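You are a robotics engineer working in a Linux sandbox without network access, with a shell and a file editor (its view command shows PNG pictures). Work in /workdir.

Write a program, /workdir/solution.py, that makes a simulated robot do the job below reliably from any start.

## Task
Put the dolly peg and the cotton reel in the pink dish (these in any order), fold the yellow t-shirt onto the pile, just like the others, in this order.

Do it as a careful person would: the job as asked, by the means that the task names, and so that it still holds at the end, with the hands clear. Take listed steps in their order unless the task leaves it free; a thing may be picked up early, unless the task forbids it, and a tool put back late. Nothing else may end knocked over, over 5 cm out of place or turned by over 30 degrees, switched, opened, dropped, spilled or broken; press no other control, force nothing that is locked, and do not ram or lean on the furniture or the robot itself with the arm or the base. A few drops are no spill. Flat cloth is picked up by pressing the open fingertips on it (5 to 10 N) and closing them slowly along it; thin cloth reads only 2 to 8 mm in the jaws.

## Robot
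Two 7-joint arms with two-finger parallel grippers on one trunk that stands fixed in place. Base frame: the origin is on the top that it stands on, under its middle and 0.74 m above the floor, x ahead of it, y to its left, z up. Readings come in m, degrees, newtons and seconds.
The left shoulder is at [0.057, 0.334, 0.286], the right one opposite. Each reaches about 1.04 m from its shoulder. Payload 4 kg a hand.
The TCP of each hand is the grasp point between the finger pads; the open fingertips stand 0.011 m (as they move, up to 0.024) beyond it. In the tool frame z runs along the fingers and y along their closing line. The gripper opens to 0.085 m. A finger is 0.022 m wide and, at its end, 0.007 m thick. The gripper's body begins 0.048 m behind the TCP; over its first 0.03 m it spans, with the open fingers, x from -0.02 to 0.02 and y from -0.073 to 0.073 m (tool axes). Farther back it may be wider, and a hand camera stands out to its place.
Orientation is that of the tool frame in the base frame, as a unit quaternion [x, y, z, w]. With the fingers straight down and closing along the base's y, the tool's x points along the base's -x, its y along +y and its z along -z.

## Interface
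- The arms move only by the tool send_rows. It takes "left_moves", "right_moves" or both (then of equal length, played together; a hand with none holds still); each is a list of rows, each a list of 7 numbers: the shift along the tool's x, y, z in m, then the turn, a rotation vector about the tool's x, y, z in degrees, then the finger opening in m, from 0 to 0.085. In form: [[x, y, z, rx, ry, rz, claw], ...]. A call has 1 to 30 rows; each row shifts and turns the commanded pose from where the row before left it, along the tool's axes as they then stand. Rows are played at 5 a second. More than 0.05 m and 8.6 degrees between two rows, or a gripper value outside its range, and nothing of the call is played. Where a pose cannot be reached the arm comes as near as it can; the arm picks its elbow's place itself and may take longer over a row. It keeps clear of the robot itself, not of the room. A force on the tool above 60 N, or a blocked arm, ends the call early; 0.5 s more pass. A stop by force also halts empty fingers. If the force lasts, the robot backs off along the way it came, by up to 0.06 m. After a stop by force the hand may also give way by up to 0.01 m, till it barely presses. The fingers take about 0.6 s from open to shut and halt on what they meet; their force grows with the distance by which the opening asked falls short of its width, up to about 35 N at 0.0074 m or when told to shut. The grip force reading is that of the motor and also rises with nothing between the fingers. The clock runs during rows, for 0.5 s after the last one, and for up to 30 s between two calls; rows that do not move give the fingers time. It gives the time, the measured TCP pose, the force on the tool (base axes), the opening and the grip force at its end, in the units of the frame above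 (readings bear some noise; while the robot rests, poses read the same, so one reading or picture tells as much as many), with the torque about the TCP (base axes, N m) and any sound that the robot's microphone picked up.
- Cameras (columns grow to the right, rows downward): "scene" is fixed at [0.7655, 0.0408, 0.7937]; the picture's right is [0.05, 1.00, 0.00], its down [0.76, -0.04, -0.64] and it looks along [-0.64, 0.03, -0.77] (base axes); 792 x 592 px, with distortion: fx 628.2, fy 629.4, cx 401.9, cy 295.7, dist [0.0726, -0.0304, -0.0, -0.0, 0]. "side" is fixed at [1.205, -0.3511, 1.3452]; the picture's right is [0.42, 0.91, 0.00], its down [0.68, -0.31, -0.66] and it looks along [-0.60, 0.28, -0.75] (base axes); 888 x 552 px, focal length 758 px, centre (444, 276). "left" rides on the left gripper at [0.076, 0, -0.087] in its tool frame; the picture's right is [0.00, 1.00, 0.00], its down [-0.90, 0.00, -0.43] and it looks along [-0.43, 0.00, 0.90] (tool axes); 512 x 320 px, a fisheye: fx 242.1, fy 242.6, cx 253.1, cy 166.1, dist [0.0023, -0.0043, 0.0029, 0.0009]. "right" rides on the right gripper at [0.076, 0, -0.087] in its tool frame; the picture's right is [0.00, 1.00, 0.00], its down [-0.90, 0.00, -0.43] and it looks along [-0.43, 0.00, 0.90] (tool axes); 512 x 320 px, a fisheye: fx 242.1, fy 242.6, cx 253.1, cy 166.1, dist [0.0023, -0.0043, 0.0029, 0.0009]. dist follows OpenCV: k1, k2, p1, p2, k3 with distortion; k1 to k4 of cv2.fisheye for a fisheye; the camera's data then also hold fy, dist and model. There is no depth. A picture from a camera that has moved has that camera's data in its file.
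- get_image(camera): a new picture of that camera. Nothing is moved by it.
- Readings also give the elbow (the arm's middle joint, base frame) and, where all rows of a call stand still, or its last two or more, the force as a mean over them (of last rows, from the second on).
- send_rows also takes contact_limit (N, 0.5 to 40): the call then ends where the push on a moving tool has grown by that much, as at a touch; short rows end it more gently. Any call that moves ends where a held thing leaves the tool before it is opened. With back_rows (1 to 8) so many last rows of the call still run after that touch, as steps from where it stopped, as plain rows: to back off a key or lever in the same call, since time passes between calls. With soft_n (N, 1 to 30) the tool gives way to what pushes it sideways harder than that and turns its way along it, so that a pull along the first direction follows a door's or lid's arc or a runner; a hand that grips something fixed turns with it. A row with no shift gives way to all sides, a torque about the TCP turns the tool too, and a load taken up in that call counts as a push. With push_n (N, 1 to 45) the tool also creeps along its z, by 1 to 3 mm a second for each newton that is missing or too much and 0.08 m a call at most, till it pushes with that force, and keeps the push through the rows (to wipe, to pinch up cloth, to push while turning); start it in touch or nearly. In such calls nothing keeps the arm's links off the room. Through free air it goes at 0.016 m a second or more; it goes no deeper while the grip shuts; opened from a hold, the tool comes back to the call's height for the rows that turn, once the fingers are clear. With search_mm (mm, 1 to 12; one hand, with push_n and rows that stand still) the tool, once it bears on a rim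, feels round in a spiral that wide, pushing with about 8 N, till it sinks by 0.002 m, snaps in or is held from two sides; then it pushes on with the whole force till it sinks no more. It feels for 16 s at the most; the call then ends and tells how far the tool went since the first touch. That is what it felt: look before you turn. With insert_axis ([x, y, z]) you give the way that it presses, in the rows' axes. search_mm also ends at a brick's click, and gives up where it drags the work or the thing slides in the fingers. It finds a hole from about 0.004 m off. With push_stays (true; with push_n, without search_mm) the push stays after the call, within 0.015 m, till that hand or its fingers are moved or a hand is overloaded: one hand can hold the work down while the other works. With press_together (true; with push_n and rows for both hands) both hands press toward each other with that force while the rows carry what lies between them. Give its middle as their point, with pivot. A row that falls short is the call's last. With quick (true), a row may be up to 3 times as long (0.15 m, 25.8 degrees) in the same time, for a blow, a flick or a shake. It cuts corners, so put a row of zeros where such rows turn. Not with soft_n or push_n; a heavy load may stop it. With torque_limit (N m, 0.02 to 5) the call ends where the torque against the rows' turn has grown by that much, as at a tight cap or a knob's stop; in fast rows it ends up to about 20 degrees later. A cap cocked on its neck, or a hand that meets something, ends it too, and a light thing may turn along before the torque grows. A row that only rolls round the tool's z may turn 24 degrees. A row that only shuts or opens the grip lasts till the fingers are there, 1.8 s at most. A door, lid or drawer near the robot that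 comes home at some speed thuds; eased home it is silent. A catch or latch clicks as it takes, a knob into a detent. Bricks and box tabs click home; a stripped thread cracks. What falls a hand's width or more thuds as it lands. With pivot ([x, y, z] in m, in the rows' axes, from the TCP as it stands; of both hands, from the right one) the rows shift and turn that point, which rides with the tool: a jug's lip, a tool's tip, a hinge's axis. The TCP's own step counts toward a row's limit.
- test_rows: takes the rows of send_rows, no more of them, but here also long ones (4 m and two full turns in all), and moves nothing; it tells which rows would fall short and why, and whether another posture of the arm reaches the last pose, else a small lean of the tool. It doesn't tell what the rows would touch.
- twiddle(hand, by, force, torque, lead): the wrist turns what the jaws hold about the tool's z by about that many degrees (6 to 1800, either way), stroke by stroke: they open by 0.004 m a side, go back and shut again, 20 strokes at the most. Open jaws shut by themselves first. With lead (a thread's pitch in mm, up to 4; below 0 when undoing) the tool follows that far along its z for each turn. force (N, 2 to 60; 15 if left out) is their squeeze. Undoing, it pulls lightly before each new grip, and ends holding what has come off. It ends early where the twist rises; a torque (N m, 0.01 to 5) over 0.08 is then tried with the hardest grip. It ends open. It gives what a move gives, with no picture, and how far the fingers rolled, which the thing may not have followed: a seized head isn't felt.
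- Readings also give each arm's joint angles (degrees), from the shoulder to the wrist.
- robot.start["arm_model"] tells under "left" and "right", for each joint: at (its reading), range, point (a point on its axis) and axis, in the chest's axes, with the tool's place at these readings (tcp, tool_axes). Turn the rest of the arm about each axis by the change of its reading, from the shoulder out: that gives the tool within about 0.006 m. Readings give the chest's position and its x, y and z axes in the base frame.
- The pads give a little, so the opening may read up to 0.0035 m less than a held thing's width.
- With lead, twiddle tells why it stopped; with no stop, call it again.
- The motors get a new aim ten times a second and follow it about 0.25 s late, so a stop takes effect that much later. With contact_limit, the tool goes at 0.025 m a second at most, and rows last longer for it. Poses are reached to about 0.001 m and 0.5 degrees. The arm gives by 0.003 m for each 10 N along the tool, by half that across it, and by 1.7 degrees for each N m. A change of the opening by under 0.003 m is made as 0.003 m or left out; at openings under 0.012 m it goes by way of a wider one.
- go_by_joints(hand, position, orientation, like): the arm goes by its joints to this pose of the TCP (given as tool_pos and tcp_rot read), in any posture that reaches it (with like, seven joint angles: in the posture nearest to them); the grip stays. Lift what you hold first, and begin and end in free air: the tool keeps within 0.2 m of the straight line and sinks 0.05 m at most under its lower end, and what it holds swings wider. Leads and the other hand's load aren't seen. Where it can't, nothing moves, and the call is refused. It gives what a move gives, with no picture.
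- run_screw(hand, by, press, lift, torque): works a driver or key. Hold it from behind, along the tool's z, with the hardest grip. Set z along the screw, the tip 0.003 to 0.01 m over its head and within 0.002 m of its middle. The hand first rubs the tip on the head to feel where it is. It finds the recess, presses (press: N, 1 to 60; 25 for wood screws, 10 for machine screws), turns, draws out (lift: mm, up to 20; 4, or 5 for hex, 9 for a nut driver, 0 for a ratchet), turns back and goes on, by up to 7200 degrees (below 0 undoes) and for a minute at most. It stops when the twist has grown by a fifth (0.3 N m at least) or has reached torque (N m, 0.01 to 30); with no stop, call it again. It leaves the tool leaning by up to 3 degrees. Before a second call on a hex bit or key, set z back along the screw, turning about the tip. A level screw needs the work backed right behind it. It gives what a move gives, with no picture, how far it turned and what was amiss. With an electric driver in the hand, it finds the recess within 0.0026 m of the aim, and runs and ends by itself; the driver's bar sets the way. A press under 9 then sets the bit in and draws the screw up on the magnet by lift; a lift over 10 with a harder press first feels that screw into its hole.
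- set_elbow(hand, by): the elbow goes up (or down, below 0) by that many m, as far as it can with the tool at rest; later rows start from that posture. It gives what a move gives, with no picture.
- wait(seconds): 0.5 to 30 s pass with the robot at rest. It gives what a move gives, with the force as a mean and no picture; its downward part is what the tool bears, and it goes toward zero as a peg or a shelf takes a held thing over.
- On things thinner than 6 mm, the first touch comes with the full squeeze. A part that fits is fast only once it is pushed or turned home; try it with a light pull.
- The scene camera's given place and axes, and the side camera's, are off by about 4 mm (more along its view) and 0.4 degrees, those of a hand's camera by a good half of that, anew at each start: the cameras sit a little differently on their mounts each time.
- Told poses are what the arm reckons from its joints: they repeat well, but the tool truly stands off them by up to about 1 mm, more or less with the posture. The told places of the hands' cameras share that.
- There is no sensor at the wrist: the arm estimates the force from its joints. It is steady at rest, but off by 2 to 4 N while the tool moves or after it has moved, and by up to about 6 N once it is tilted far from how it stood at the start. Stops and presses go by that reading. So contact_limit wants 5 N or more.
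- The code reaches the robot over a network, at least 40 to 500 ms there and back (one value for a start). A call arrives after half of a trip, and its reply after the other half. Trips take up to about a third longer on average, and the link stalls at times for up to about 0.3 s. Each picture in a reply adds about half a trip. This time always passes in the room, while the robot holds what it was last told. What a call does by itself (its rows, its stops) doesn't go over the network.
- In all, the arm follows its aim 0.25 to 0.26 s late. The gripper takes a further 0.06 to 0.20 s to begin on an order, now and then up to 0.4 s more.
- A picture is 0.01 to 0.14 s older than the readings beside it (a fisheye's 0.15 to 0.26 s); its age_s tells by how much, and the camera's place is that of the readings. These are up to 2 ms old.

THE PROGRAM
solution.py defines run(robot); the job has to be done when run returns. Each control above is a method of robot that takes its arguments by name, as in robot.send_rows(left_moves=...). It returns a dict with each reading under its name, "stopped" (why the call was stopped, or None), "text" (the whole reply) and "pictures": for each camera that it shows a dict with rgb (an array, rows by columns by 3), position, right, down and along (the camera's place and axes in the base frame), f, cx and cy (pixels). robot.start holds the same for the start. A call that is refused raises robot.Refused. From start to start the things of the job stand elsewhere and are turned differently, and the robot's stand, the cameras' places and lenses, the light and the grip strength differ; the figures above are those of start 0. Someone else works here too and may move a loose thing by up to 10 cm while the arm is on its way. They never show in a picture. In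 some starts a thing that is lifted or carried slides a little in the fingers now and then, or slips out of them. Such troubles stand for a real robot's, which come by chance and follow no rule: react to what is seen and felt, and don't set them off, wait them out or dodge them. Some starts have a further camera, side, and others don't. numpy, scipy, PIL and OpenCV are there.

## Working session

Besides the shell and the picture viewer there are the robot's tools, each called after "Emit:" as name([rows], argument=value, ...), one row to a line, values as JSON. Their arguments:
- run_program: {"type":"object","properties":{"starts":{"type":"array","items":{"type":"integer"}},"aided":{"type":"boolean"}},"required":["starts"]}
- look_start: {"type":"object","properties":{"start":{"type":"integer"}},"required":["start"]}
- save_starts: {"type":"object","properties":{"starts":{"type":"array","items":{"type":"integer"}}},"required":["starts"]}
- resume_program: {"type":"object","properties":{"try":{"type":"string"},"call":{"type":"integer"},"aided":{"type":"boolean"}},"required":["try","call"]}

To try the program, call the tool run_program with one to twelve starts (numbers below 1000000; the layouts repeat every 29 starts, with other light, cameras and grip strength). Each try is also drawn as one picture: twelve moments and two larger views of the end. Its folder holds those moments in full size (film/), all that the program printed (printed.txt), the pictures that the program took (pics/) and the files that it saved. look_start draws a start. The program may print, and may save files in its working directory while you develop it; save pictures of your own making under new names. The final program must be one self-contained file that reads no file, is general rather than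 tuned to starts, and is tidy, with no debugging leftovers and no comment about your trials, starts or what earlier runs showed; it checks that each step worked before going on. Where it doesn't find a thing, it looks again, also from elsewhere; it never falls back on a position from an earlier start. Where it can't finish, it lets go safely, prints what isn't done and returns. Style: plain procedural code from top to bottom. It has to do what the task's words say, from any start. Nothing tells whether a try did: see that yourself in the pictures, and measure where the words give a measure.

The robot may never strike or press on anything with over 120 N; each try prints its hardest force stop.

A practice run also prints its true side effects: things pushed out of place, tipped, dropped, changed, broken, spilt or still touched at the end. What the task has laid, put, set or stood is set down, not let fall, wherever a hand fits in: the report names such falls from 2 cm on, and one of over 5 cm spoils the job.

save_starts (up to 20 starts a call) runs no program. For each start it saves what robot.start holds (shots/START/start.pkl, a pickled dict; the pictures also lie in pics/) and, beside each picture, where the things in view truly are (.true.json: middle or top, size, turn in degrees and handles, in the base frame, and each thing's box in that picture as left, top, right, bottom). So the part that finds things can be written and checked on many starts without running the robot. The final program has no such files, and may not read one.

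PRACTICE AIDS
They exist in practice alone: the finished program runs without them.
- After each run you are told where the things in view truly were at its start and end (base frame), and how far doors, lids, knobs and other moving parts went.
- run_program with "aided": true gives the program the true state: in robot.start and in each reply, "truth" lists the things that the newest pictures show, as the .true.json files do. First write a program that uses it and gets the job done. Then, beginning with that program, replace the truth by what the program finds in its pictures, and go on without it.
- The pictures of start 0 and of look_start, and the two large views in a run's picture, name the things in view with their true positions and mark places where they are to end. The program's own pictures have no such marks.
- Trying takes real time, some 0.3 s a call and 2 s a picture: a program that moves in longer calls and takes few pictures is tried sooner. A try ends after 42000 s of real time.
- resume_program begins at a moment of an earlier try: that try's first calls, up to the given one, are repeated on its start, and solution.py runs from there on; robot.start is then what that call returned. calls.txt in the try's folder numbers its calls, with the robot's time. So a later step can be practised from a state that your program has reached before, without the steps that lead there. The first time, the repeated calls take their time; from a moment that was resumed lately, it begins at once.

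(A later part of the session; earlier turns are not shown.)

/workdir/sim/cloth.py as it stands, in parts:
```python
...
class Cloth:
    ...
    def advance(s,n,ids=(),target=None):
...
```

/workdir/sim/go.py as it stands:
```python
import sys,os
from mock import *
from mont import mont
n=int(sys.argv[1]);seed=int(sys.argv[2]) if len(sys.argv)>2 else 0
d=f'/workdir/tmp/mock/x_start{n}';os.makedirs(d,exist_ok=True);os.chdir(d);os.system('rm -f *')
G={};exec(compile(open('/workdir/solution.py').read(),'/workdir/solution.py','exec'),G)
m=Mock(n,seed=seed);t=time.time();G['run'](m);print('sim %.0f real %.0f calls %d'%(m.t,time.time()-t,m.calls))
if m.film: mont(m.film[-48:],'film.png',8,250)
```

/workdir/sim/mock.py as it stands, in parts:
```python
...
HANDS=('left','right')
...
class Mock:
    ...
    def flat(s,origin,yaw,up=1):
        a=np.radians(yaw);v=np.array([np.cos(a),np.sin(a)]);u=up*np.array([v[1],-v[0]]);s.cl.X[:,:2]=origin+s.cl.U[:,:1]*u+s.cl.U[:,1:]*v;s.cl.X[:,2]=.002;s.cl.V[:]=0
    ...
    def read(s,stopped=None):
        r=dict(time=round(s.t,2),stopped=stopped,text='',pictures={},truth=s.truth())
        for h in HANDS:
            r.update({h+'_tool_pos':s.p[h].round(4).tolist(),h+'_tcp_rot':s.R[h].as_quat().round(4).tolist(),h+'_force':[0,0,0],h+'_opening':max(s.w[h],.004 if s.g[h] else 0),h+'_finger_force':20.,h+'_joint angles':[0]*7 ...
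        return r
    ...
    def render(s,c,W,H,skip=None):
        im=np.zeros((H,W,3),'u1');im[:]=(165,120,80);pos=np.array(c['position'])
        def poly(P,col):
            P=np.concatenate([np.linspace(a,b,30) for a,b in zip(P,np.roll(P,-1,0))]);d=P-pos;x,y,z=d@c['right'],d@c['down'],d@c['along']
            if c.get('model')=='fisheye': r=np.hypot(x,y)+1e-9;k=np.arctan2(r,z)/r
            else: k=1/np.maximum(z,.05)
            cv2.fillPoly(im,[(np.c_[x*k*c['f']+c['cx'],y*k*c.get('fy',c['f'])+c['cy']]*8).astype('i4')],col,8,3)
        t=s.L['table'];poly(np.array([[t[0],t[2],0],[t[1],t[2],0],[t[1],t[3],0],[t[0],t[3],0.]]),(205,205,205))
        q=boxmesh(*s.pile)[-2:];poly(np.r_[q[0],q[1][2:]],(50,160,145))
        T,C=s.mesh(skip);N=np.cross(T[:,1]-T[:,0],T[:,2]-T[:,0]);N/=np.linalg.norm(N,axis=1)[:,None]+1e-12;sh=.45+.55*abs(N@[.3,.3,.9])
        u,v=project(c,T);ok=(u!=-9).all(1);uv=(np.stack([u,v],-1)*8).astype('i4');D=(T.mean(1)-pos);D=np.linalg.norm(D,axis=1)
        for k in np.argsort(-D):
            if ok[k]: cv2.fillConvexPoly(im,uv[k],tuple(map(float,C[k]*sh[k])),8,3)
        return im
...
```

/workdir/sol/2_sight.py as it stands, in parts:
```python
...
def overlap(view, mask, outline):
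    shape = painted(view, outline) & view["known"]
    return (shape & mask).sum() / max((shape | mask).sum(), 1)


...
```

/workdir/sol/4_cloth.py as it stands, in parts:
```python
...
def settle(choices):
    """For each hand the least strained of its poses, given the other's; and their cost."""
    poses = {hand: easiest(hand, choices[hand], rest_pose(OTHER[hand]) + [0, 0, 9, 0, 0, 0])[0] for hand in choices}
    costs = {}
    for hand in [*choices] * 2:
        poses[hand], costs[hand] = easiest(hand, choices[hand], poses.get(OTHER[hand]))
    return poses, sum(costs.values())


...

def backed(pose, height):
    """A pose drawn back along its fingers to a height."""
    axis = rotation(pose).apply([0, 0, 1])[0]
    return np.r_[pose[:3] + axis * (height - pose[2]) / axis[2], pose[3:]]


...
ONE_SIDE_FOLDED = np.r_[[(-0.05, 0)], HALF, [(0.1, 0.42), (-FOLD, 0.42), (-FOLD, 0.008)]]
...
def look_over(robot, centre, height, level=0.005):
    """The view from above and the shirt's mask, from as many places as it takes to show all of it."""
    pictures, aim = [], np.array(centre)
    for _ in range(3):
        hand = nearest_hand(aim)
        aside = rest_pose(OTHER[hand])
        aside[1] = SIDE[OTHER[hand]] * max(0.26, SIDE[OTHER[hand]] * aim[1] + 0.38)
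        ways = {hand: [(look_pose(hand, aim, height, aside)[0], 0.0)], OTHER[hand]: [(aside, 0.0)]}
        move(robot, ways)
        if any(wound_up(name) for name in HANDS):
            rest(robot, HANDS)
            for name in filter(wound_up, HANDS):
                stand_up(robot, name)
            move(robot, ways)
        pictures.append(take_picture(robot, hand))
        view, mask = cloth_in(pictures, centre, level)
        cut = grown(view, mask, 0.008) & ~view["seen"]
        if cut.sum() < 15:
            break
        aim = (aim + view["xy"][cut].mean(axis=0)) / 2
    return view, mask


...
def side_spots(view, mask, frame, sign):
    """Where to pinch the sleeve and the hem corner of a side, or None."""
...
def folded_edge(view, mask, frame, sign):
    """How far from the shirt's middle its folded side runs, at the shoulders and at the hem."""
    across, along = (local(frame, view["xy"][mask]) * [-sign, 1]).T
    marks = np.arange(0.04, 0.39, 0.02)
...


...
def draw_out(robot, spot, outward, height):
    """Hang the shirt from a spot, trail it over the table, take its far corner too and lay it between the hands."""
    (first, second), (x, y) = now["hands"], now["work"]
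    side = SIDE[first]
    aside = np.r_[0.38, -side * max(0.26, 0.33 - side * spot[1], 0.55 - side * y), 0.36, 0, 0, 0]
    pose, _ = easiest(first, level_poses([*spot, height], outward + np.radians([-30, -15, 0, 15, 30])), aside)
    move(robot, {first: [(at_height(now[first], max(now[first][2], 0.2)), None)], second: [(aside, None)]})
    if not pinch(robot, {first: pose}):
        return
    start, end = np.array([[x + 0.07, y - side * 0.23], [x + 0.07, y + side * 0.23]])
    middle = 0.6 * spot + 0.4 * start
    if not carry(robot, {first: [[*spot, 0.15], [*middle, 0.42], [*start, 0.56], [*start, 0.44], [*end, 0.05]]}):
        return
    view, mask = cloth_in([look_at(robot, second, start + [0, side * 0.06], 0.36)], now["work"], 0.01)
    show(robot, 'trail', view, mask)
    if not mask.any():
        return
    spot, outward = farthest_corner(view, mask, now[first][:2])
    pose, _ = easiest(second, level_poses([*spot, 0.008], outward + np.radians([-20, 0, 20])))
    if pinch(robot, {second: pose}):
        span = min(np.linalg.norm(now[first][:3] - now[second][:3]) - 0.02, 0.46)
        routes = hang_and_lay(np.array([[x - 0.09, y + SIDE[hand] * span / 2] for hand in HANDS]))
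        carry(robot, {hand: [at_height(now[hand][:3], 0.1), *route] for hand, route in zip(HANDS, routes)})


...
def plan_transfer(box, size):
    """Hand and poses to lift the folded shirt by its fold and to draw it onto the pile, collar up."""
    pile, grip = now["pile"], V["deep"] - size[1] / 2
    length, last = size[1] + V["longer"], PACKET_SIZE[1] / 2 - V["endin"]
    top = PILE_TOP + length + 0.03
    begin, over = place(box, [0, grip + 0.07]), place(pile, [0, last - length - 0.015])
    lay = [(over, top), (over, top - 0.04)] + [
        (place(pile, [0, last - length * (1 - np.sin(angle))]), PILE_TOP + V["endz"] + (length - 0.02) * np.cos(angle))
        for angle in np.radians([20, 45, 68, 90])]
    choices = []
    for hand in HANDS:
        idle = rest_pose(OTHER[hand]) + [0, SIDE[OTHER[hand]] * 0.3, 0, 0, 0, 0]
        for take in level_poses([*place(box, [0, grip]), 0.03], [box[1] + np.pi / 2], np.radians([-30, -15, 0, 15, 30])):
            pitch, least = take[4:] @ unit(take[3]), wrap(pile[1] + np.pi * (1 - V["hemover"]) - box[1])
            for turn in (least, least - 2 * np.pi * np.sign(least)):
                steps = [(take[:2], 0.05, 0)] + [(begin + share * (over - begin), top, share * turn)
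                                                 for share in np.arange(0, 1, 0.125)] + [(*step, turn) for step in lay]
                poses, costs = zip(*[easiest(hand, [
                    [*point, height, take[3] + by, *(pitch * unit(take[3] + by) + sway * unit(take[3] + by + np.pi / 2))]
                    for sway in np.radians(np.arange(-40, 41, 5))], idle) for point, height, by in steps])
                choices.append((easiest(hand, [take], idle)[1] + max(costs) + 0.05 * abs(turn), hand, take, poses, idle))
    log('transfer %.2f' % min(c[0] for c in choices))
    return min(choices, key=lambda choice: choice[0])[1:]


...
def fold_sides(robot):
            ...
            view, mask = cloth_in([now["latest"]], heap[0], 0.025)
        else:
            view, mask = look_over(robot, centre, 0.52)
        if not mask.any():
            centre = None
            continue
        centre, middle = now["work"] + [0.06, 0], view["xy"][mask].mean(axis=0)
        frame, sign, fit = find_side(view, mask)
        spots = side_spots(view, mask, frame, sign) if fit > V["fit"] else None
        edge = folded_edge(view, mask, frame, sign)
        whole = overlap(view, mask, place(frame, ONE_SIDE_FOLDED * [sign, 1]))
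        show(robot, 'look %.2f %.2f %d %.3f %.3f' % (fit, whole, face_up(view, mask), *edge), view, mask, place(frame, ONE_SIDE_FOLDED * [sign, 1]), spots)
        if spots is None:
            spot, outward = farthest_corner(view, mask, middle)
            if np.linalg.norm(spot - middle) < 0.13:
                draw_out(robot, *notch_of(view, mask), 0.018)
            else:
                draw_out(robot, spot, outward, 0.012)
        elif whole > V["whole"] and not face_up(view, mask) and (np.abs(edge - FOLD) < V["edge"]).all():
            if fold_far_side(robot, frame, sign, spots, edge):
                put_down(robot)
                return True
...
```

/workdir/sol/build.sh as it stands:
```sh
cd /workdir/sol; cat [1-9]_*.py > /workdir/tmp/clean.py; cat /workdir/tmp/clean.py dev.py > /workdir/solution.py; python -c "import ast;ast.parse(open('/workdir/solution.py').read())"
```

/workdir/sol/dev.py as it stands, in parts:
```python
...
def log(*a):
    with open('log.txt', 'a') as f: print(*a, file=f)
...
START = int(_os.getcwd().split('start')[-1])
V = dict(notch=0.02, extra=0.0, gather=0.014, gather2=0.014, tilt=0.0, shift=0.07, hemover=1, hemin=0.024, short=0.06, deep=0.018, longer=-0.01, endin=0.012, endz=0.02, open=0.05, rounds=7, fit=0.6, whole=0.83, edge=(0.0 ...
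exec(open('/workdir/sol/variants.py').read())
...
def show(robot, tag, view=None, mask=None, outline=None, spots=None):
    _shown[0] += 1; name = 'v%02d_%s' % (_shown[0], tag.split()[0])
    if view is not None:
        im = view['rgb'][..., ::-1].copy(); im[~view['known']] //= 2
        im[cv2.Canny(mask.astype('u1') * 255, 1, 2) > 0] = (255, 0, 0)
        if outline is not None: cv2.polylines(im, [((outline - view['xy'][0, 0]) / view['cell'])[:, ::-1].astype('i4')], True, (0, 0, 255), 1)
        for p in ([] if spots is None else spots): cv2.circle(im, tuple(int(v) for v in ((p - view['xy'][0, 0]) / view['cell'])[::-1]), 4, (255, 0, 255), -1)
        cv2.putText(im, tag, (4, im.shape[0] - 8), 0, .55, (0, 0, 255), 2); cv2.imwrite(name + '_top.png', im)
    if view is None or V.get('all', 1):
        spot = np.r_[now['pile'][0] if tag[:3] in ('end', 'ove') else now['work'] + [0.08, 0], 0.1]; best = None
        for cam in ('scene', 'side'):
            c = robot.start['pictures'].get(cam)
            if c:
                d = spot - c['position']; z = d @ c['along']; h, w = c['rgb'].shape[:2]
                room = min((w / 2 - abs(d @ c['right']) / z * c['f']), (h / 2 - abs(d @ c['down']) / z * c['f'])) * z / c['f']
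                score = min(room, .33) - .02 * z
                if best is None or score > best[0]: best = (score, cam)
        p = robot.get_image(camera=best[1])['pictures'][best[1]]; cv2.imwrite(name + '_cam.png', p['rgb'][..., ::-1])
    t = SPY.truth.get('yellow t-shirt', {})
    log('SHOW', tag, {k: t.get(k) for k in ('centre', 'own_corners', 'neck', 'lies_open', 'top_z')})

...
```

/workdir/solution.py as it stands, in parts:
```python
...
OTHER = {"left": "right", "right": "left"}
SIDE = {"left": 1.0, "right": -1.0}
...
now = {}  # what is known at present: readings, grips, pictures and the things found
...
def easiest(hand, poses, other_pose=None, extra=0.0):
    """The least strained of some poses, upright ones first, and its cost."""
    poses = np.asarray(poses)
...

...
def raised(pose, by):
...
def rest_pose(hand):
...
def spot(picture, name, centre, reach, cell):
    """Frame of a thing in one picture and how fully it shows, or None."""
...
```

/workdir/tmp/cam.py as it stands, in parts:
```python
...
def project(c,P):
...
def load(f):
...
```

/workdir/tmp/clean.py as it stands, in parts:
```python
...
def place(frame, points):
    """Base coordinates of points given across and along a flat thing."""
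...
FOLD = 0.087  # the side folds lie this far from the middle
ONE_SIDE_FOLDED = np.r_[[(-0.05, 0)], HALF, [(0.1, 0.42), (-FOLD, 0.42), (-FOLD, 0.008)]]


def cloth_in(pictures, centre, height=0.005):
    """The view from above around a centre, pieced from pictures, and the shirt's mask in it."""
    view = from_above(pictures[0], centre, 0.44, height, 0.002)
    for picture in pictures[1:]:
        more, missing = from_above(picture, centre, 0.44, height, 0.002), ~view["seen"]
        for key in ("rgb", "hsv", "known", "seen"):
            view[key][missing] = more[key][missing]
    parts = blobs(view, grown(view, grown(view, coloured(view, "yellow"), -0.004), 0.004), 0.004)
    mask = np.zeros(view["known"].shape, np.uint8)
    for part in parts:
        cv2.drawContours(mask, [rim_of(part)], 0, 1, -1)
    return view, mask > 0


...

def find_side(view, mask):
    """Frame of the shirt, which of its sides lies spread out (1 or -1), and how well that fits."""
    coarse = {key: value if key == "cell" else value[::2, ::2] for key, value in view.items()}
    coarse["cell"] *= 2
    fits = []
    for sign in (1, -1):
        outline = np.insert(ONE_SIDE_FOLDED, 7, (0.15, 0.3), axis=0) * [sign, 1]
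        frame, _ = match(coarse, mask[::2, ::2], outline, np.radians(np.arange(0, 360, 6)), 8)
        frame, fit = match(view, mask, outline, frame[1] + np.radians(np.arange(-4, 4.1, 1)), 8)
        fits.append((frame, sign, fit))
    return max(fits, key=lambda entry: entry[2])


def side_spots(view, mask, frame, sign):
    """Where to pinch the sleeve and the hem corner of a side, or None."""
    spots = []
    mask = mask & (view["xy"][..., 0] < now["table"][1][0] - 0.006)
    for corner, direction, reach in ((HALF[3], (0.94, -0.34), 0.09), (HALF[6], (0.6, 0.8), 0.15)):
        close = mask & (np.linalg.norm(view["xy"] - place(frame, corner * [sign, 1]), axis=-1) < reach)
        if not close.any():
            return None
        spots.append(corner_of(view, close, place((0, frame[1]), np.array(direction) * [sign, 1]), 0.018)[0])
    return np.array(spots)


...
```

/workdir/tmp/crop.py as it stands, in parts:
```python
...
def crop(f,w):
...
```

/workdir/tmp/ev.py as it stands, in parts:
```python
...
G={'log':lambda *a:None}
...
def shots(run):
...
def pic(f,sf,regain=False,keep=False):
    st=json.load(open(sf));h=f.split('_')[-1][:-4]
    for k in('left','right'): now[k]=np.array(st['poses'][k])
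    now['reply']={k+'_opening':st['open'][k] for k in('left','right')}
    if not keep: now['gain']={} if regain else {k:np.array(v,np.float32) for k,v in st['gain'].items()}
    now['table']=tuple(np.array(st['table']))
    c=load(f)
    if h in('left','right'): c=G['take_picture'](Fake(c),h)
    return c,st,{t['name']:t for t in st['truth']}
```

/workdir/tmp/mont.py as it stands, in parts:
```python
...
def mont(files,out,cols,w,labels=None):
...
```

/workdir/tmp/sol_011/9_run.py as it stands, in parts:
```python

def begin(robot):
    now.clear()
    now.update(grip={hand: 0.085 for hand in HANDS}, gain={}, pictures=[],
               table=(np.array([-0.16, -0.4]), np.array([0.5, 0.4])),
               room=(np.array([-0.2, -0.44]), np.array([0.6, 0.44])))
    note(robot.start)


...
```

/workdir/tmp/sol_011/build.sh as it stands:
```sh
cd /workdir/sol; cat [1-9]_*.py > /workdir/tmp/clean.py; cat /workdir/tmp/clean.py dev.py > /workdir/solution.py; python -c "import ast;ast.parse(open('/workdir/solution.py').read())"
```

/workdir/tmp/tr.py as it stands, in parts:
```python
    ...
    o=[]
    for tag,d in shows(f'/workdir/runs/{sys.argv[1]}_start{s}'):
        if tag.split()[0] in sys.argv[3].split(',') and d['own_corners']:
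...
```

```bash
cd /workdir/tmp; cat > fs.py <<'E'
from ev import *
import time
G['V']={'notch':.02}
ims=[]
for s in sys.argv[2].split(','):
    run=f'/workdir/runs/{sys.argv[1]}_start{s}'
    for f,sf in shots(run):
        who=json.load(open(sf))['who']
        if not any(k in who for k in sys.argv[3].split(',')) or 'take_picture' not in who: continue
        c,st,T=pic(f,sf);y=T.get('yellow t-shirt')
        if not y: continue
        view,mask=G['cloth_in']([c],np.array(y['centre'][:2]))
        if not mask.any(): continue
        t=time.time();fr,sg,fit=G['find_side'](view,mask);t=time.time()-t
        o=G['place'](fr,G['ONE_SIDE_FOLDED']*[sg,1]);whole=G['overlap'](view,mask,o);sp=G['side_spots'](view,mask,fr,sg)
        im=view['rgb'][...,::-1].copy();im[~view['known']]//=2;P=lambda p:((p-view['xy'][0,0])/view['cell'])[...,::-1].astype('i4')
        cv2.polylines(im,[P(o)],True,(0,0,255),1)
        for p in ([] if sp is None else sp): cv2.circle(im,tuple(map(int,P(p))),4,(255,0,255),-1)
        im=im[60:-60,60:-60].copy();cv2.putText(im,'%s %.2f %.2f %d'%(s,fit,whole,G['face_up'](view,mask)),(3,20),0,.7,(255,0,0),2);ims.append(im)
print(t);mont(ims,'g.png',8,215)
E
python fs.py 011 0,1,3,5,6,7,9,12,13,22,2,10 find_sleeve,fold_far_side,fold_in_half,find/draw
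```

```text
0.4940950870513916
```

View /workdir/tmp/g.png

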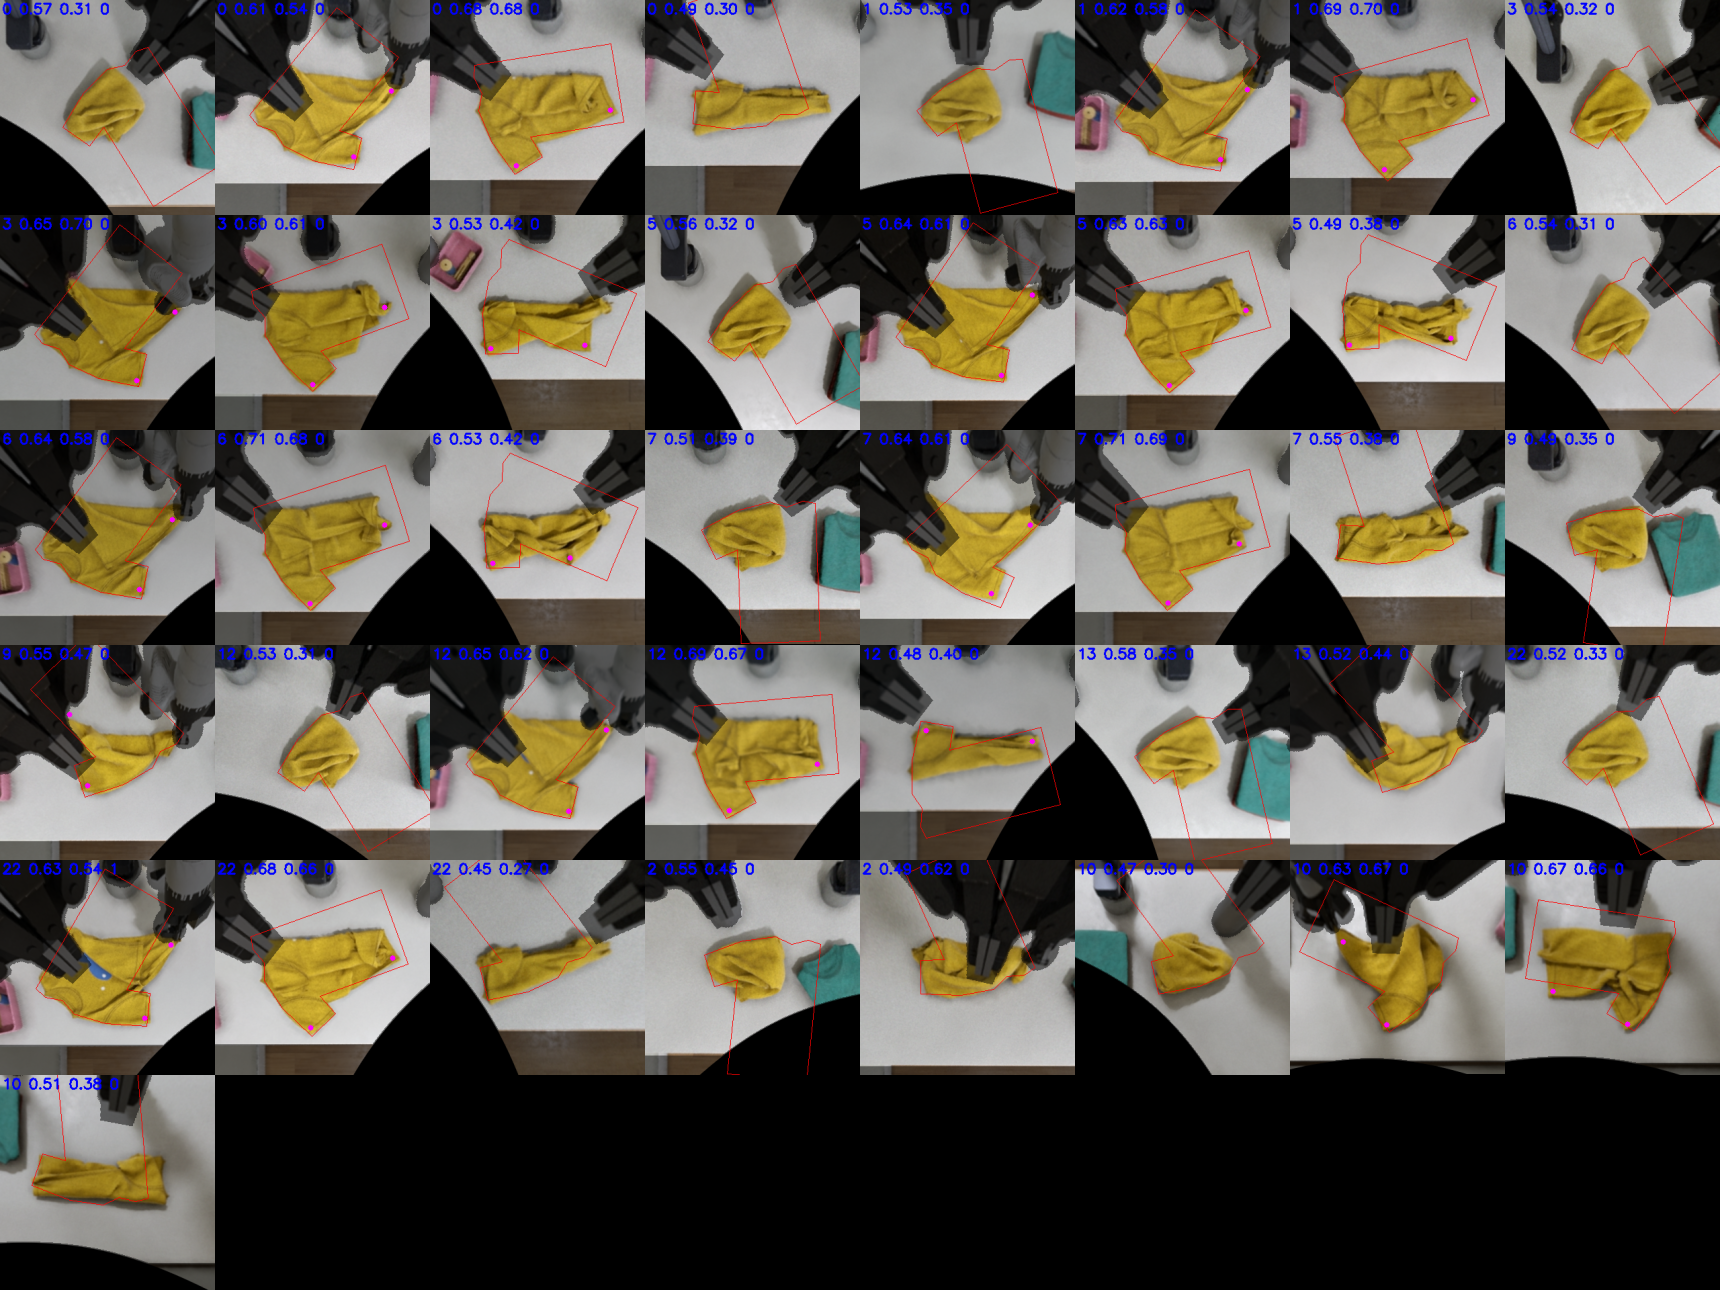

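```bash
cd /workdir; python - <<'E'
p='sol/4_cloth.py';s=open(p).read()
s=s.replace('''        spots = side_spots(view, mask, frame, sign) if fit > V["fit"] else None
        edge = folded_edge(view, mask, frame, sign)
        whole = overlap(view, mask, place(frame, ONE_SIDE_FOLDED * [sign, 1]))
''','''        whole = overlap(view, mask, place(frame, ONE_SIDE_FOLDED * [sign, 1]))
        spots = side_spots(view, mask, frame, sign) if fit + whole > V["fit"] else None
        edge = folded_edge(view, mask, frame, sign)
''')
open(p,'w').write(s)
p='sol/dev.py';s=open(p).read();open(p,'w').write(s.replace('fit=0.6,','fit=1.1,'))
p='sim/mock.py';s=open(p).read()
s=s.replace("        u,v=project(c,T);","        U=s.cl.U[s.cl.T];m=U.mean(1);n=len(m);sg=np.sign((U[:,1,0]-U[:,0,0])*(U[:,2,1]-U[:,0,1])-(U[:,1,1]-U[:,0,1])*(U[:,2,0]-U[:,0,0]));C[:n][(abs(m[:,0])<.04)&(abs(m[:,1]-.19)<.025)&(sg*((T[:n].mean(1)-pos)*N[:n]).sum(1)<0)]=(50,100,180)\n        u,v=project(c,T);")
open(p,'w').write(s)
E
sh sol/build.sh; cd sim; (timeout 560 python go.py 0 > ../tmp/m0.txt 2>&1 &  timeout 560 python go.py 2 > ../tmp/m2.txt 2>&1; wait); for n in 0 2; do uniq ../tmp/m$n.txt | cut -c1-200 | tail -12; grep -E "^SHOW|^STEP|^pair|STRAIN|^grips|^transfer|^END|Error|line " ../tmp/mock/x_start$n/log.txt | sed -e "s/{'centre.*//" | cut -c1-230; done
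```

```text
Traceback (most recent call last):
  File "/workdir/solution.py", line 1249, in run
    try: _run(SPY)
         ~~~~^^^^^
  File "/workdir/solution.py", line 1177, in run
    begin(robot)
    ^^^^^
NameError: name 'begin' is not defined

sim 0 real 0 calls 0
  File "/workdir/solution.py", line 1249, in run
  File "/workdir/solution.py", line 1177, in run
NameError: name 'begin' is not defined
Traceback (most recent call last):
  File "/workdir/solution.py", line 1249, in run
    try: _run(SPY)
         ~~~~^^^^^
  File "/workdir/solution.py", line 1177, in run
    begin(robot)
    ^^^^^
NameError: name 'begin' is not defined

sim 0 real 0 calls 0
  File "/workdir/solution.py", line 1249, in run
  File "/workdir/solution.py", line 1177, in run
NameError: name 'begin' is not defined
```

```bash
cd /workdir; grep -n "def begin" -r sol tmp/sol_011; python - <<'E'
s=open('/workdir/tmp/sol_011/9_run.py').read()
b=s[s.index('def begin'):s.index('def run')]
p='/workdir/sol/9_run.py';t=open(p).read();open(p,'w').write('\n\n'+b+t.lstrip('\n'))
E
sh sol/build.sh; cat > sim/two.sh <<'E'
cd /workdir/sim; prog=$1; shift
for n in "$@"; do timeout 560 python $prog $n > ../tmp/m$n.txt 2>&1 & done; wait
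for n in "$@"; do echo "== $n"; uniq ../tmp/m$n.txt | cut -c1-200 | tail -6; grep -E "^SHOW|^STEP|^pair|STRAIN|^grips|^transfer|^END|Error|line " ../tmp/mock/x_start$n/log.txt | sed -e "s/{'centre.*//" | cut -c1-200; done
E
sh sim/two.sh go.py 0 2
```

```text
tmp/sol_011/9_run.py:3:def begin(robot):
== 0
   put cotton reel [ 0.175 -0.152  0.026]
reel True    put dolly peg [ 0.203 -0.193  0.013]
peg True    put pink dish [ 0.225 -0.375  0.019]
room True [ 0.22 -0.38] failed fold_sides
sim 351 real 72 calls 140
SHOW look 0.49 0.34 1 0.017 -0.006 
   STRAIN right 80.07 4 / 5 [ 0.38 -0.53  0.36  0.    0.    0.  ]
   STRAIN right 80.07 0 / 6 [ 0.38 -0.53  0.36  0.    0.    0.  ]
SHOW trail 
SHOW look 0.46 0.42 1 0.054 -0.025 
   STRAIN right 80.07 4 / 5 [ 0.38 -0.53  0.36  0.    0.    0.  ]
   STRAIN right 80.07 0 / 6 [ 0.38 -0.53  0.36  0.    0.    0.  ]
SHOW trail 
SHOW look 0.54 0.45 0 0.054 -0.026 
   STRAIN right 80.07 4 / 5 [ 0.38 -0.53  0.36  0.    0.    0.  ]
   STRAIN right 80.07 0 / 6 [ 0.38 -0.53  0.36  0.    0.    0.  ]
SHOW trail 
SHOW look 0.60 0.57 1 0.178 0.030 
   STRAIN right 80.07 4 / 5 [ 0.38 -0.53  0.36  0.    0.    0.  ]
   STRAIN right 80.07 0 / 6 [ 0.38 -0.53  0.36  0.    0.    0.  ]
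SHOW trail 
SHOW look 0.57 0.49 1 0.072 -0.034 
   STRAIN right 80.07 4 / 5 [ 0.38 -0.53  0.36  0.    0.    0.  ]
   STRAIN right 80.07 0 / 6 [ 0.38 -0.53  0.36  0.    0.    0.  ]
SHOW trail 
SHOW look 0.57 0.52 1 0.062 -0.027 
   STRAIN right 80.07 3 / 4 [ 0.38 -0.53  0.36  0.    0.    0.  ]
   STRAIN right 80.07 0 / 6 [ 0.38 -0.53  0.36  0.    0.    0.  ]
SHOW trail 
SHOW look 0.57 0.49 1 0.041 -0.020 
   STRAIN right 80.07 3 / 4 [ 0.38 -0.53  0.36  0.    0.    0.  ]
   STRAIN right 80.07 0 / 6 [ 0.38 -0.53  0.36  0.    0.    0.  ]
SHOW trail 
STEP fold_sides False
SHOW failed 
== 2
   put cotton reel [ 0.093 -0.591  0.026]
reel True    put dolly peg [ 0.123 -0.628  0.013]
peg True    put pink dish [ 0.125 -0.775  0.019]
room True [ 0.12 -0.77] failed fold_sides
sim 288 real 50 calls 113
SHOW look 0.46 0.36 1 0.019 -0.007 
SHOW trail 
SHOW look 0.58 0.44 0 0.006 0.001 
SHOW trail 
SHOW look 0.56 0.75 0 0.149 -0.024 
pair 73.63 right [ 0.153 -0.592  0.008 -3.194  0.697 -0.037] -> [ 0.314 -0.544  0.018 -1.571] left [ 0.469 -0.494  0.008 -0.052  0.906 -0.047] -> [ 0.214 -0.228  0.018  1.571]
grips [0.223 0.05  0.123 0.366] goal (array([ 0.265, -0.594]), 1.5707963267948966)
SHOW trail 
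SHOW look 0.60 0.61 0 0.101 -0.024 
pair 0.07 right [ 0.152 -0.582  0.008 -1.012 -0.037  0.059] -> [ 0.317 -0.544  0.018 -1.571] left [ 0.143 -0.201  0.008 -1.012  0.074 -0.118] -> [ 0.214 -0.187  0.018 -1.571]
grips [0.226 0.05  0.123 0.407] goal (array([ 0.265, -0.594]), 1.5707963267948966)
SHOW hang 
SHOW laid 
SHOW look 0.53 0.59 0 0.112 -0.040 
SHOW trail 
SHOW look 0.67 0.67 0 0.175 -0.050 
pair 0.05 right [ 0.467 -0.335  0.008 -0.838  0.    -0.   ] -> [ 0.311 -0.507  0.018 -1.571] left [ 0.175 -0.212  0.008 -0.838  0.047 -0.052] -> [ 0.214 -0.206  0.018 -1.571]
grips [0.22  0.086 0.123 0.388] goal (array([ 0.265, -0.594]), 1.5707963267948966)
SHOW hang 
SHOW laid 
SHOW look 0.59 0.67 1 0.078 0.031 
pair 0.13 right [ 0.409 -0.468  0.008 -1.518  0.    -0.   ] -> [ 0.267 -0.52   0.018 -1.571] left [ 0.349 -0.229  0.008 -1.518  0.    -0.   ] -> [ 0.214 -0.279  0.018 -1.571]
grips [0.176 0.074 0.123 0.315] goal (array([ 0.265, -0.594]), 1.5707963267948966)
SHOW hang 
SHOW laid 
STEP fold_sides False
SHOW failed 
```

```bash
cd /workdir/tmp; cat > mv.py <<'E'
import sys,glob,cv2
from mont import mont
from crop import crop
ims=[]
for s in sys.argv[1].split(','):
    for f in sorted(glob.glob(f'/workdir/tmp/mock/x_start{s}/v*.png')):
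        if 'top' in f: a=cv2.imread(f);lab=a[-30:,:360].copy();a=a[40:-40,40:-40].copy();a[-30:]=lab;ims.append(a)
        elif not glob.glob(f.replace('cam','top')): ims.append(crop(f,300))
mont(ims[:64],'g.png',8,200)
E
python mv.py 0,2
```

```text
(no output)
```

View /workdir/tmp/g.png

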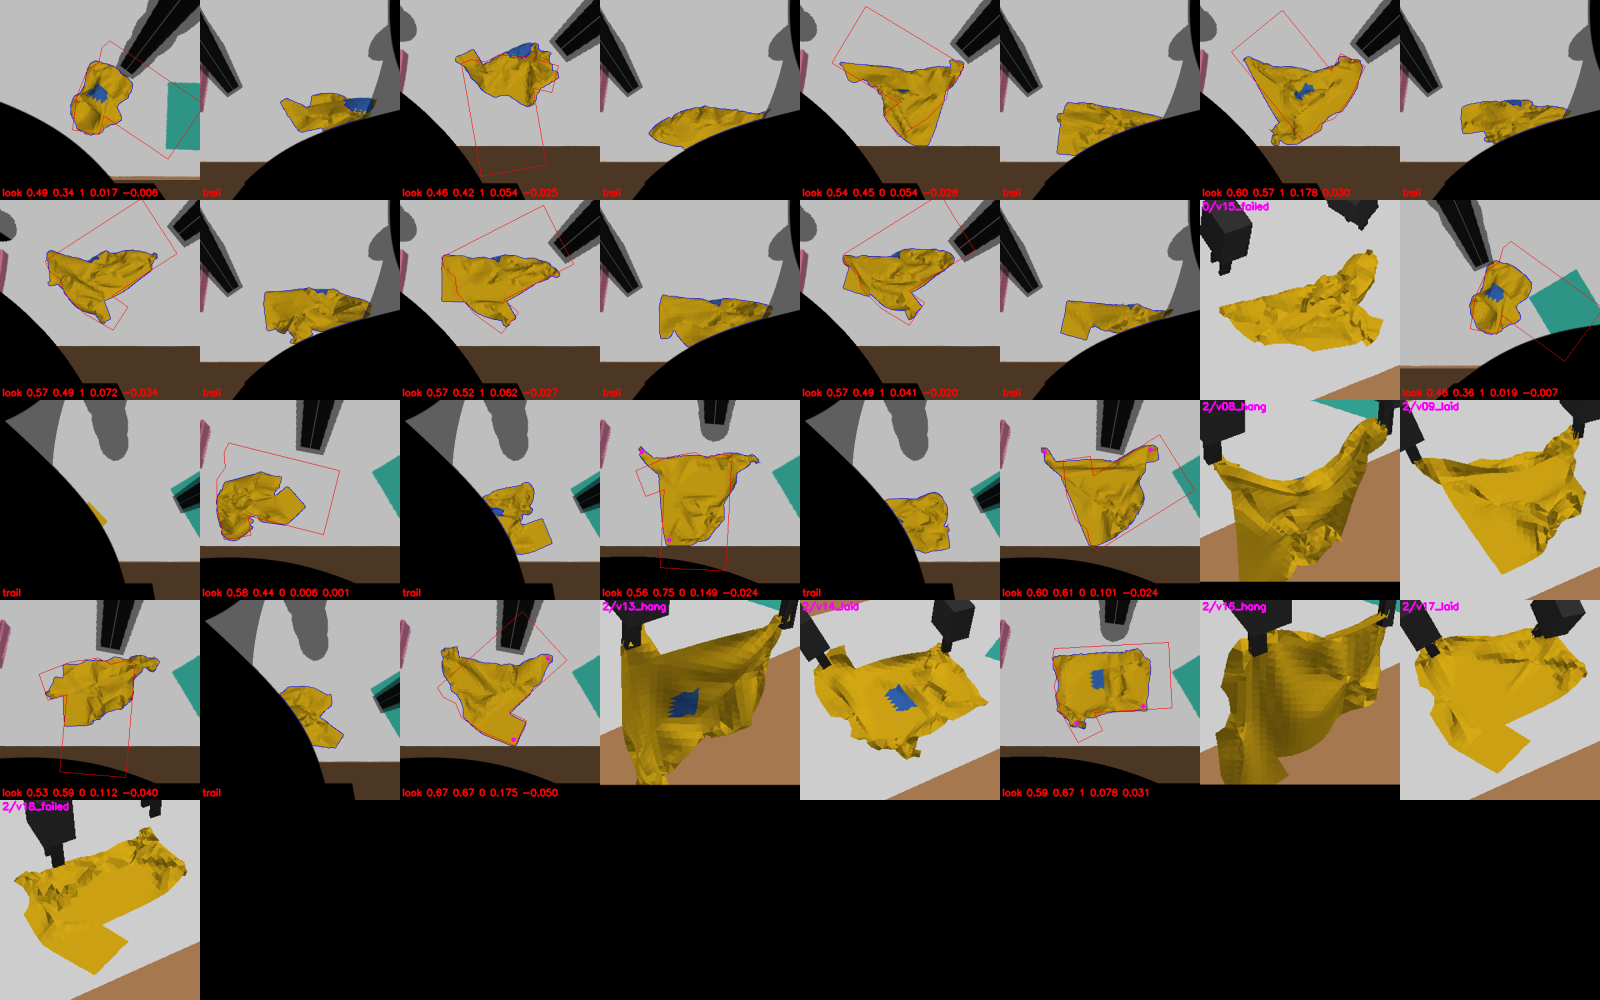

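```bash
cd /workdir; python - <<'E'
p='sol/4_cloth.py';s=open(p).read()
s=s.replace('''def backed(pose, height):''','''def out_of_way(hand, points):
    """A pose for a free hand, near its rest pose but well to the side of some points."""
    poses = np.array([rest_pose(hand) + [x, SIDE[hand] * y, 0, SIDE[hand] * y, 0, 0]
                      for x in (0, 0.08, 0.16) for y in np.arange(0, 0.5, 0.04)])
    gaps = poses[:, None, :2] - np.array(points)
    gaps = np.hypot(0.5 * gaps[..., 0], np.maximum(SIDE[hand] * gaps[..., 1], 0)).min(axis=1)
    wish = 20 * np.maximum(0.38 - gaps, 0) ** 2 + 0.3 * np.linalg.norm(poses - rest_pose(hand), axis=1)
    return easiest(hand, poses, raised(rest_pose(OTHER[hand]), 9), wish)[0]


def backed(pose, height):''')
s=s.replace("rest_pose(OTHER[hand]) + [0, 0, 9, 0, 0, 0]","raised(rest_pose(OTHER[hand]), 9)")
s=s.replace('''        aside = rest_pose(OTHER[hand])
        aside[1] = SIDE[OTHER[hand]] * max(0.26, SIDE[OTHER[hand]] * aim[1] + 0.38)
''','''        aside = out_of_way(OTHER[hand], [aim])
''')
s=s.replace('''    aside = np.r_[0.38, -side * max(0.26, 0.33 - side * spot[1], 0.55 - side * y), 0.36, 0, 0, 0]
''','''    start, end = np.array([[x + 0.06, y - side * 0.19], [x + 0.06, y + side * 0.24]])
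    aside = out_of_way(second, [spot, start])
''').replace('''    start, end = np.array([[x + 0.07, y - side * 0.23], [x + 0.07, y + side * 0.23]])
''','')
s=s.replace("        idle = rest_pose(OTHER[hand]) + [0, SIDE[OTHER[hand]] * 0.3, 0, 0, 0, 0]\n","        idle = out_of_way(OTHER[hand], [box[0], pile[0]])\n")
open(p,'w').write(s)
E
cat > sim/go2.py <<'E'
import sys,os
from mock import *
from mont import mont
n=int(sys.argv[1])
d=f'/workdir/tmp/mock/x_start{n}';os.makedirs(d,exist_ok=True);os.chdir(d);os.system('rm -f *')
G={};exec(compile(open('/workdir/solution.py').read(),'/workdir/solution.py','exec'),G);now=G['now']
m=Mock(n,c=float(os.environ.get('C',.024)));t=time.time()
for k in('dolly peg','cotton reel','pink dish'): m.L.pop(k,None)
def _run(robot):
    G['begin'](robot);G['survey'](robot);p=G['find_pile'](robot);now['pile']=(p[0],np.pi*(n%29 in(10,11))+G['wrap'](p[1],np.pi));G['choose_work_place']()
    sg=G['SIDE'][now['hands'][0]];x,y=now['work'];m.flat(np.array([x,y+sg*.21]),-sg*90,int(os.environ.get('UP',1)));U=m.cl.U
    X=m.cl.X;k=X[:,0]<x-.09;X[k,0]=2*(x-.09)-X[k,0];X[k,2]=.012;m.cl.advance(300)
    now['pictures']=[G['take_picture'](robot,h) for h in HANDS]
    G['shirt'](robot)
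G['_run']=_run;G['run'](m);print('sim %.0f real %.0f calls %d'%(m.t,time.time()-t,m.calls))
if m.film: mont(m.film[-48:],'film.png',8,250)
E
sh sol/build.sh; sh sim/two.sh go2.py 0 2; cd tmp; python mv.py 0,2
```

```text
== 0
failed fold_sides
sim 183 real 31 calls 66
SHOW look 0.67 0.90 1 0.032 0.102 
pair 0.07 left [ 0.467  0.148  0.008 -1.518  0.    -0.   ] -> [ 0.292  0.153  0.018 -1.571] right [ 0.367 -0.164  0.008 -1.518  0.    -0.   ] -> [ 0.214 -0.165  0.018 -1.571]
grips [0.201 0.077 0.123 0.395] goal (array([0.265, 0.23 ]), -1.5707963267948966)
SHOW hang 
SHOW laid 
SHOW look 0.84 0.87 0 0.068 0.046 
pair 0.09 left [ 0.466  0.119  0.008 -1.641 -0.    -0.   ] -> [ 0.311  0.149  0.018 -1.571] right [ 0.348 -0.196  0.008  1.501  0.     0.   ] -> [ 0.214 -0.174  0.018  1.571]
grips [0.22  0.081 0.123 0.404] goal (array([0.265, 0.23 ]), -1.5707963267948966)
SHOW hang 
SHOW laid 
SHOW look 0.81 0.93 1 0.067 0.077 
pair 0.08 left [ 0.468  0.149  0.008 -1.571  0.    -0.   ] -> [ 0.298  0.155  0.018 -1.571] right [ 0.385 -0.181  0.008  1.571 -0.     0.   ] -> [ 0.214 -0.174  0.018  1.571]
grips [0.207 0.075 0.123 0.404] goal (array([0.265, 0.23 ]), -1.5707963267948966)
SHOW hang 
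SHOW laid 
SHOW look 0.81 0.92 0 0.065 0.080 
pair 0.08 left [ 0.468  0.153  0.008 -1.553  0.    -0.   ] -> [ 0.3    0.153  0.018 -1.571] right [ 0.385 -0.177  0.008  1.588 -0.     0.   ] -> [ 0.214 -0.176  0.018  1.571]
grips [0.209 0.077 0.123 0.406] goal (array([0.265, 0.23 ]), -1.5707963267948966)
SHOW hang 
SHOW laid 
SHOW look 0.81 0.93 1 0.065 0.083 
pair 0.07 left [ 0.468  0.149  0.008 -1.553  0.    -0.   ] -> [ 0.298  0.153  0.018 -1.571] right [ 0.385 -0.179  0.008  1.588 -0.     0.   ] -> [ 0.214 -0.175  0.018  1.571]
grips [0.207 0.077 0.123 0.405] goal (array([0.265, 0.23 ]), -1.5707963267948966)
SHOW hang 
SHOW laid 
SHOW look 0.81 0.92 0 0.065 0.080 
pair 0.08 left [ 0.467  0.149  0.008 -1.553  0.    -0.   ] -> [ 0.3    0.151  0.018 -1.571] right [ 0.383 -0.177  0.008 -1.553  0.    -0.   ] -> [ 0.214 -0.174  0.018 -1.571]
grips [0.209 0.079 0.123 0.404] goal (array([0.265, 0.23 ]), -1.5707963267948966)
SHOW hang 
SHOW laid 
SHOW look 0.81 0.93 1 0.065 0.083 
pair 0.08 left [ 0.468  0.149  0.008 -1.553  0.    -0.   ] -> [ 0.298  0.153  0.018 -1.571] right [ 0.385 -0.181  0.008  1.588 -0.     0.   ] -> [ 0.214 -0.176  0.018  1.571]
grips [0.207 0.077 0.123 0.406] goal (array([0.265, 0.23 ]), -1.5707963267948966)
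SHOW hang 
SHOW laid 
STEP fold_sides False
SHOW failed 
== 2
failed fold_sides
sim 173 real 30 calls 60
SHOW look 0.75 0.89 1 0.063 0.079 
pair 0.11 right [ 0.467 -0.514  0.008 -1.623 -0.    -0.   ] -> [ 0.29  -0.517  0.018 -1.571] left [ 0.399 -0.199  0.008 -1.623 -0.    -0.   ] -> [ 0.214 -0.203  0.018 -1.571]
grips [0.199 0.077 0.123 0.39 ] goal (array([ 0.265, -0.594]), 1.5707963267948966)
SHOW hang 
SHOW laid 
SHOW look 0.83 0.92 0 0.059 0.081 
pair 0.09 right [ 0.468 -0.518  0.008 -1.606 -0.    -0.   ] -> [ 0.309 -0.512  0.018 -1.571] left [ 0.378 -0.193  0.008 -1.606 -0.    -0.   ] -> [ 0.214 -0.188  0.018 -1.571]
grips [0.218 0.081 0.123 0.406] goal (array([ 0.265, -0.594]), 1.5707963267948966)
SHOW hang 
SHOW laid 
SHOW look 0.81 0.94 1 0.068 0.080 
pair 0.11 right [ 0.468 -0.508  0.008 -1.571  0.    -0.   ] -> [ 0.298 -0.518  0.018 -1.571] left [ 0.383 -0.179  0.008 -1.571 -0.    -0.   ] -> [ 0.214 -0.189  0.018 -1.571]
grips [0.207 0.076 0.123 0.405] goal (array([ 0.265, -0.594]), 1.5707963267948966)
SHOW hang 
SHOW laid 
SHOW look 0.82 0.93 0 0.065 0.081 
pair 0.10 right [ 0.468 -0.512  0.008 -1.588 -0.    -0.   ] -> [ 0.302 -0.516  0.018 -1.571] left [ 0.384 -0.184  0.008 -1.588 -0.    -0.   ] -> [ 0.214 -0.19   0.018 -1.571]
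grips [0.211 0.077 0.123 0.404] goal (array([ 0.265, -0.594]), 1.5707963267948966)
SHOW hang 
SHOW laid 
SHOW look 0.82 0.93 1 0.065 0.082 
pair 0.10 right [ 0.468 -0.512  0.008 -1.588 -0.    -0.   ] -> [ 0.3   -0.516  0.018 -1.571] left [ 0.383 -0.183  0.008 -1.588 -0.    -0.   ] -> [ 0.214 -0.188  0.018 -1.571]
grips [0.209 0.077 0.123 0.406] goal (array([ 0.265, -0.594]), 1.5707963267948966)
SHOW hang 
SHOW laid 
SHOW look 0.82 0.93 0 0.066 0.084 
pair 0.10 right [ 0.468 -0.51   0.008 -1.588 -0.    -0.   ] -> [ 0.3   -0.516  0.018 -1.571] left [ 0.384 -0.182  0.008 -1.588 -0.    -0.   ] -> [ 0.214 -0.189  0.018 -1.571]
grips [0.209 0.077 0.123 0.404] goal (array([ 0.265, -0.594]), 1.5707963267948966)
SHOW hang 
SHOW laid 
SHOW look 0.81 0.93 1 0.064 0.083 
pair 0.10 right [ 0.468 -0.512  0.008 -1.588 -0.    -0.   ] -> [ 0.301 -0.516  0.018 -1.571] left [ 0.383 -0.183  0.008 -1.588 -0.    -0.   ] -> [ 0.214 -0.188  0.018 -1.571]
grips [0.21  0.078 0.123 0.406] goal (array([ 0.265, -0.594]), 1.5707963267948966)
SHOW hang 
SHOW laid 
STEP fold_sides False
SHOW failed Traceback (most recent call last):
  File "/workdir/tmp/mv.py", line 7, in <module>
    if 'top' in f: a=cv2.imread(f);lab=a[-30:,:360].copy();a=a[40:-40,40:-40].copy();a[-30:]=lab;ims.append(a)
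                                                                                     ~^^^^^^
ValueError: could not broadcast input array from shape (30,360,3) into shape (30,361,3)
```

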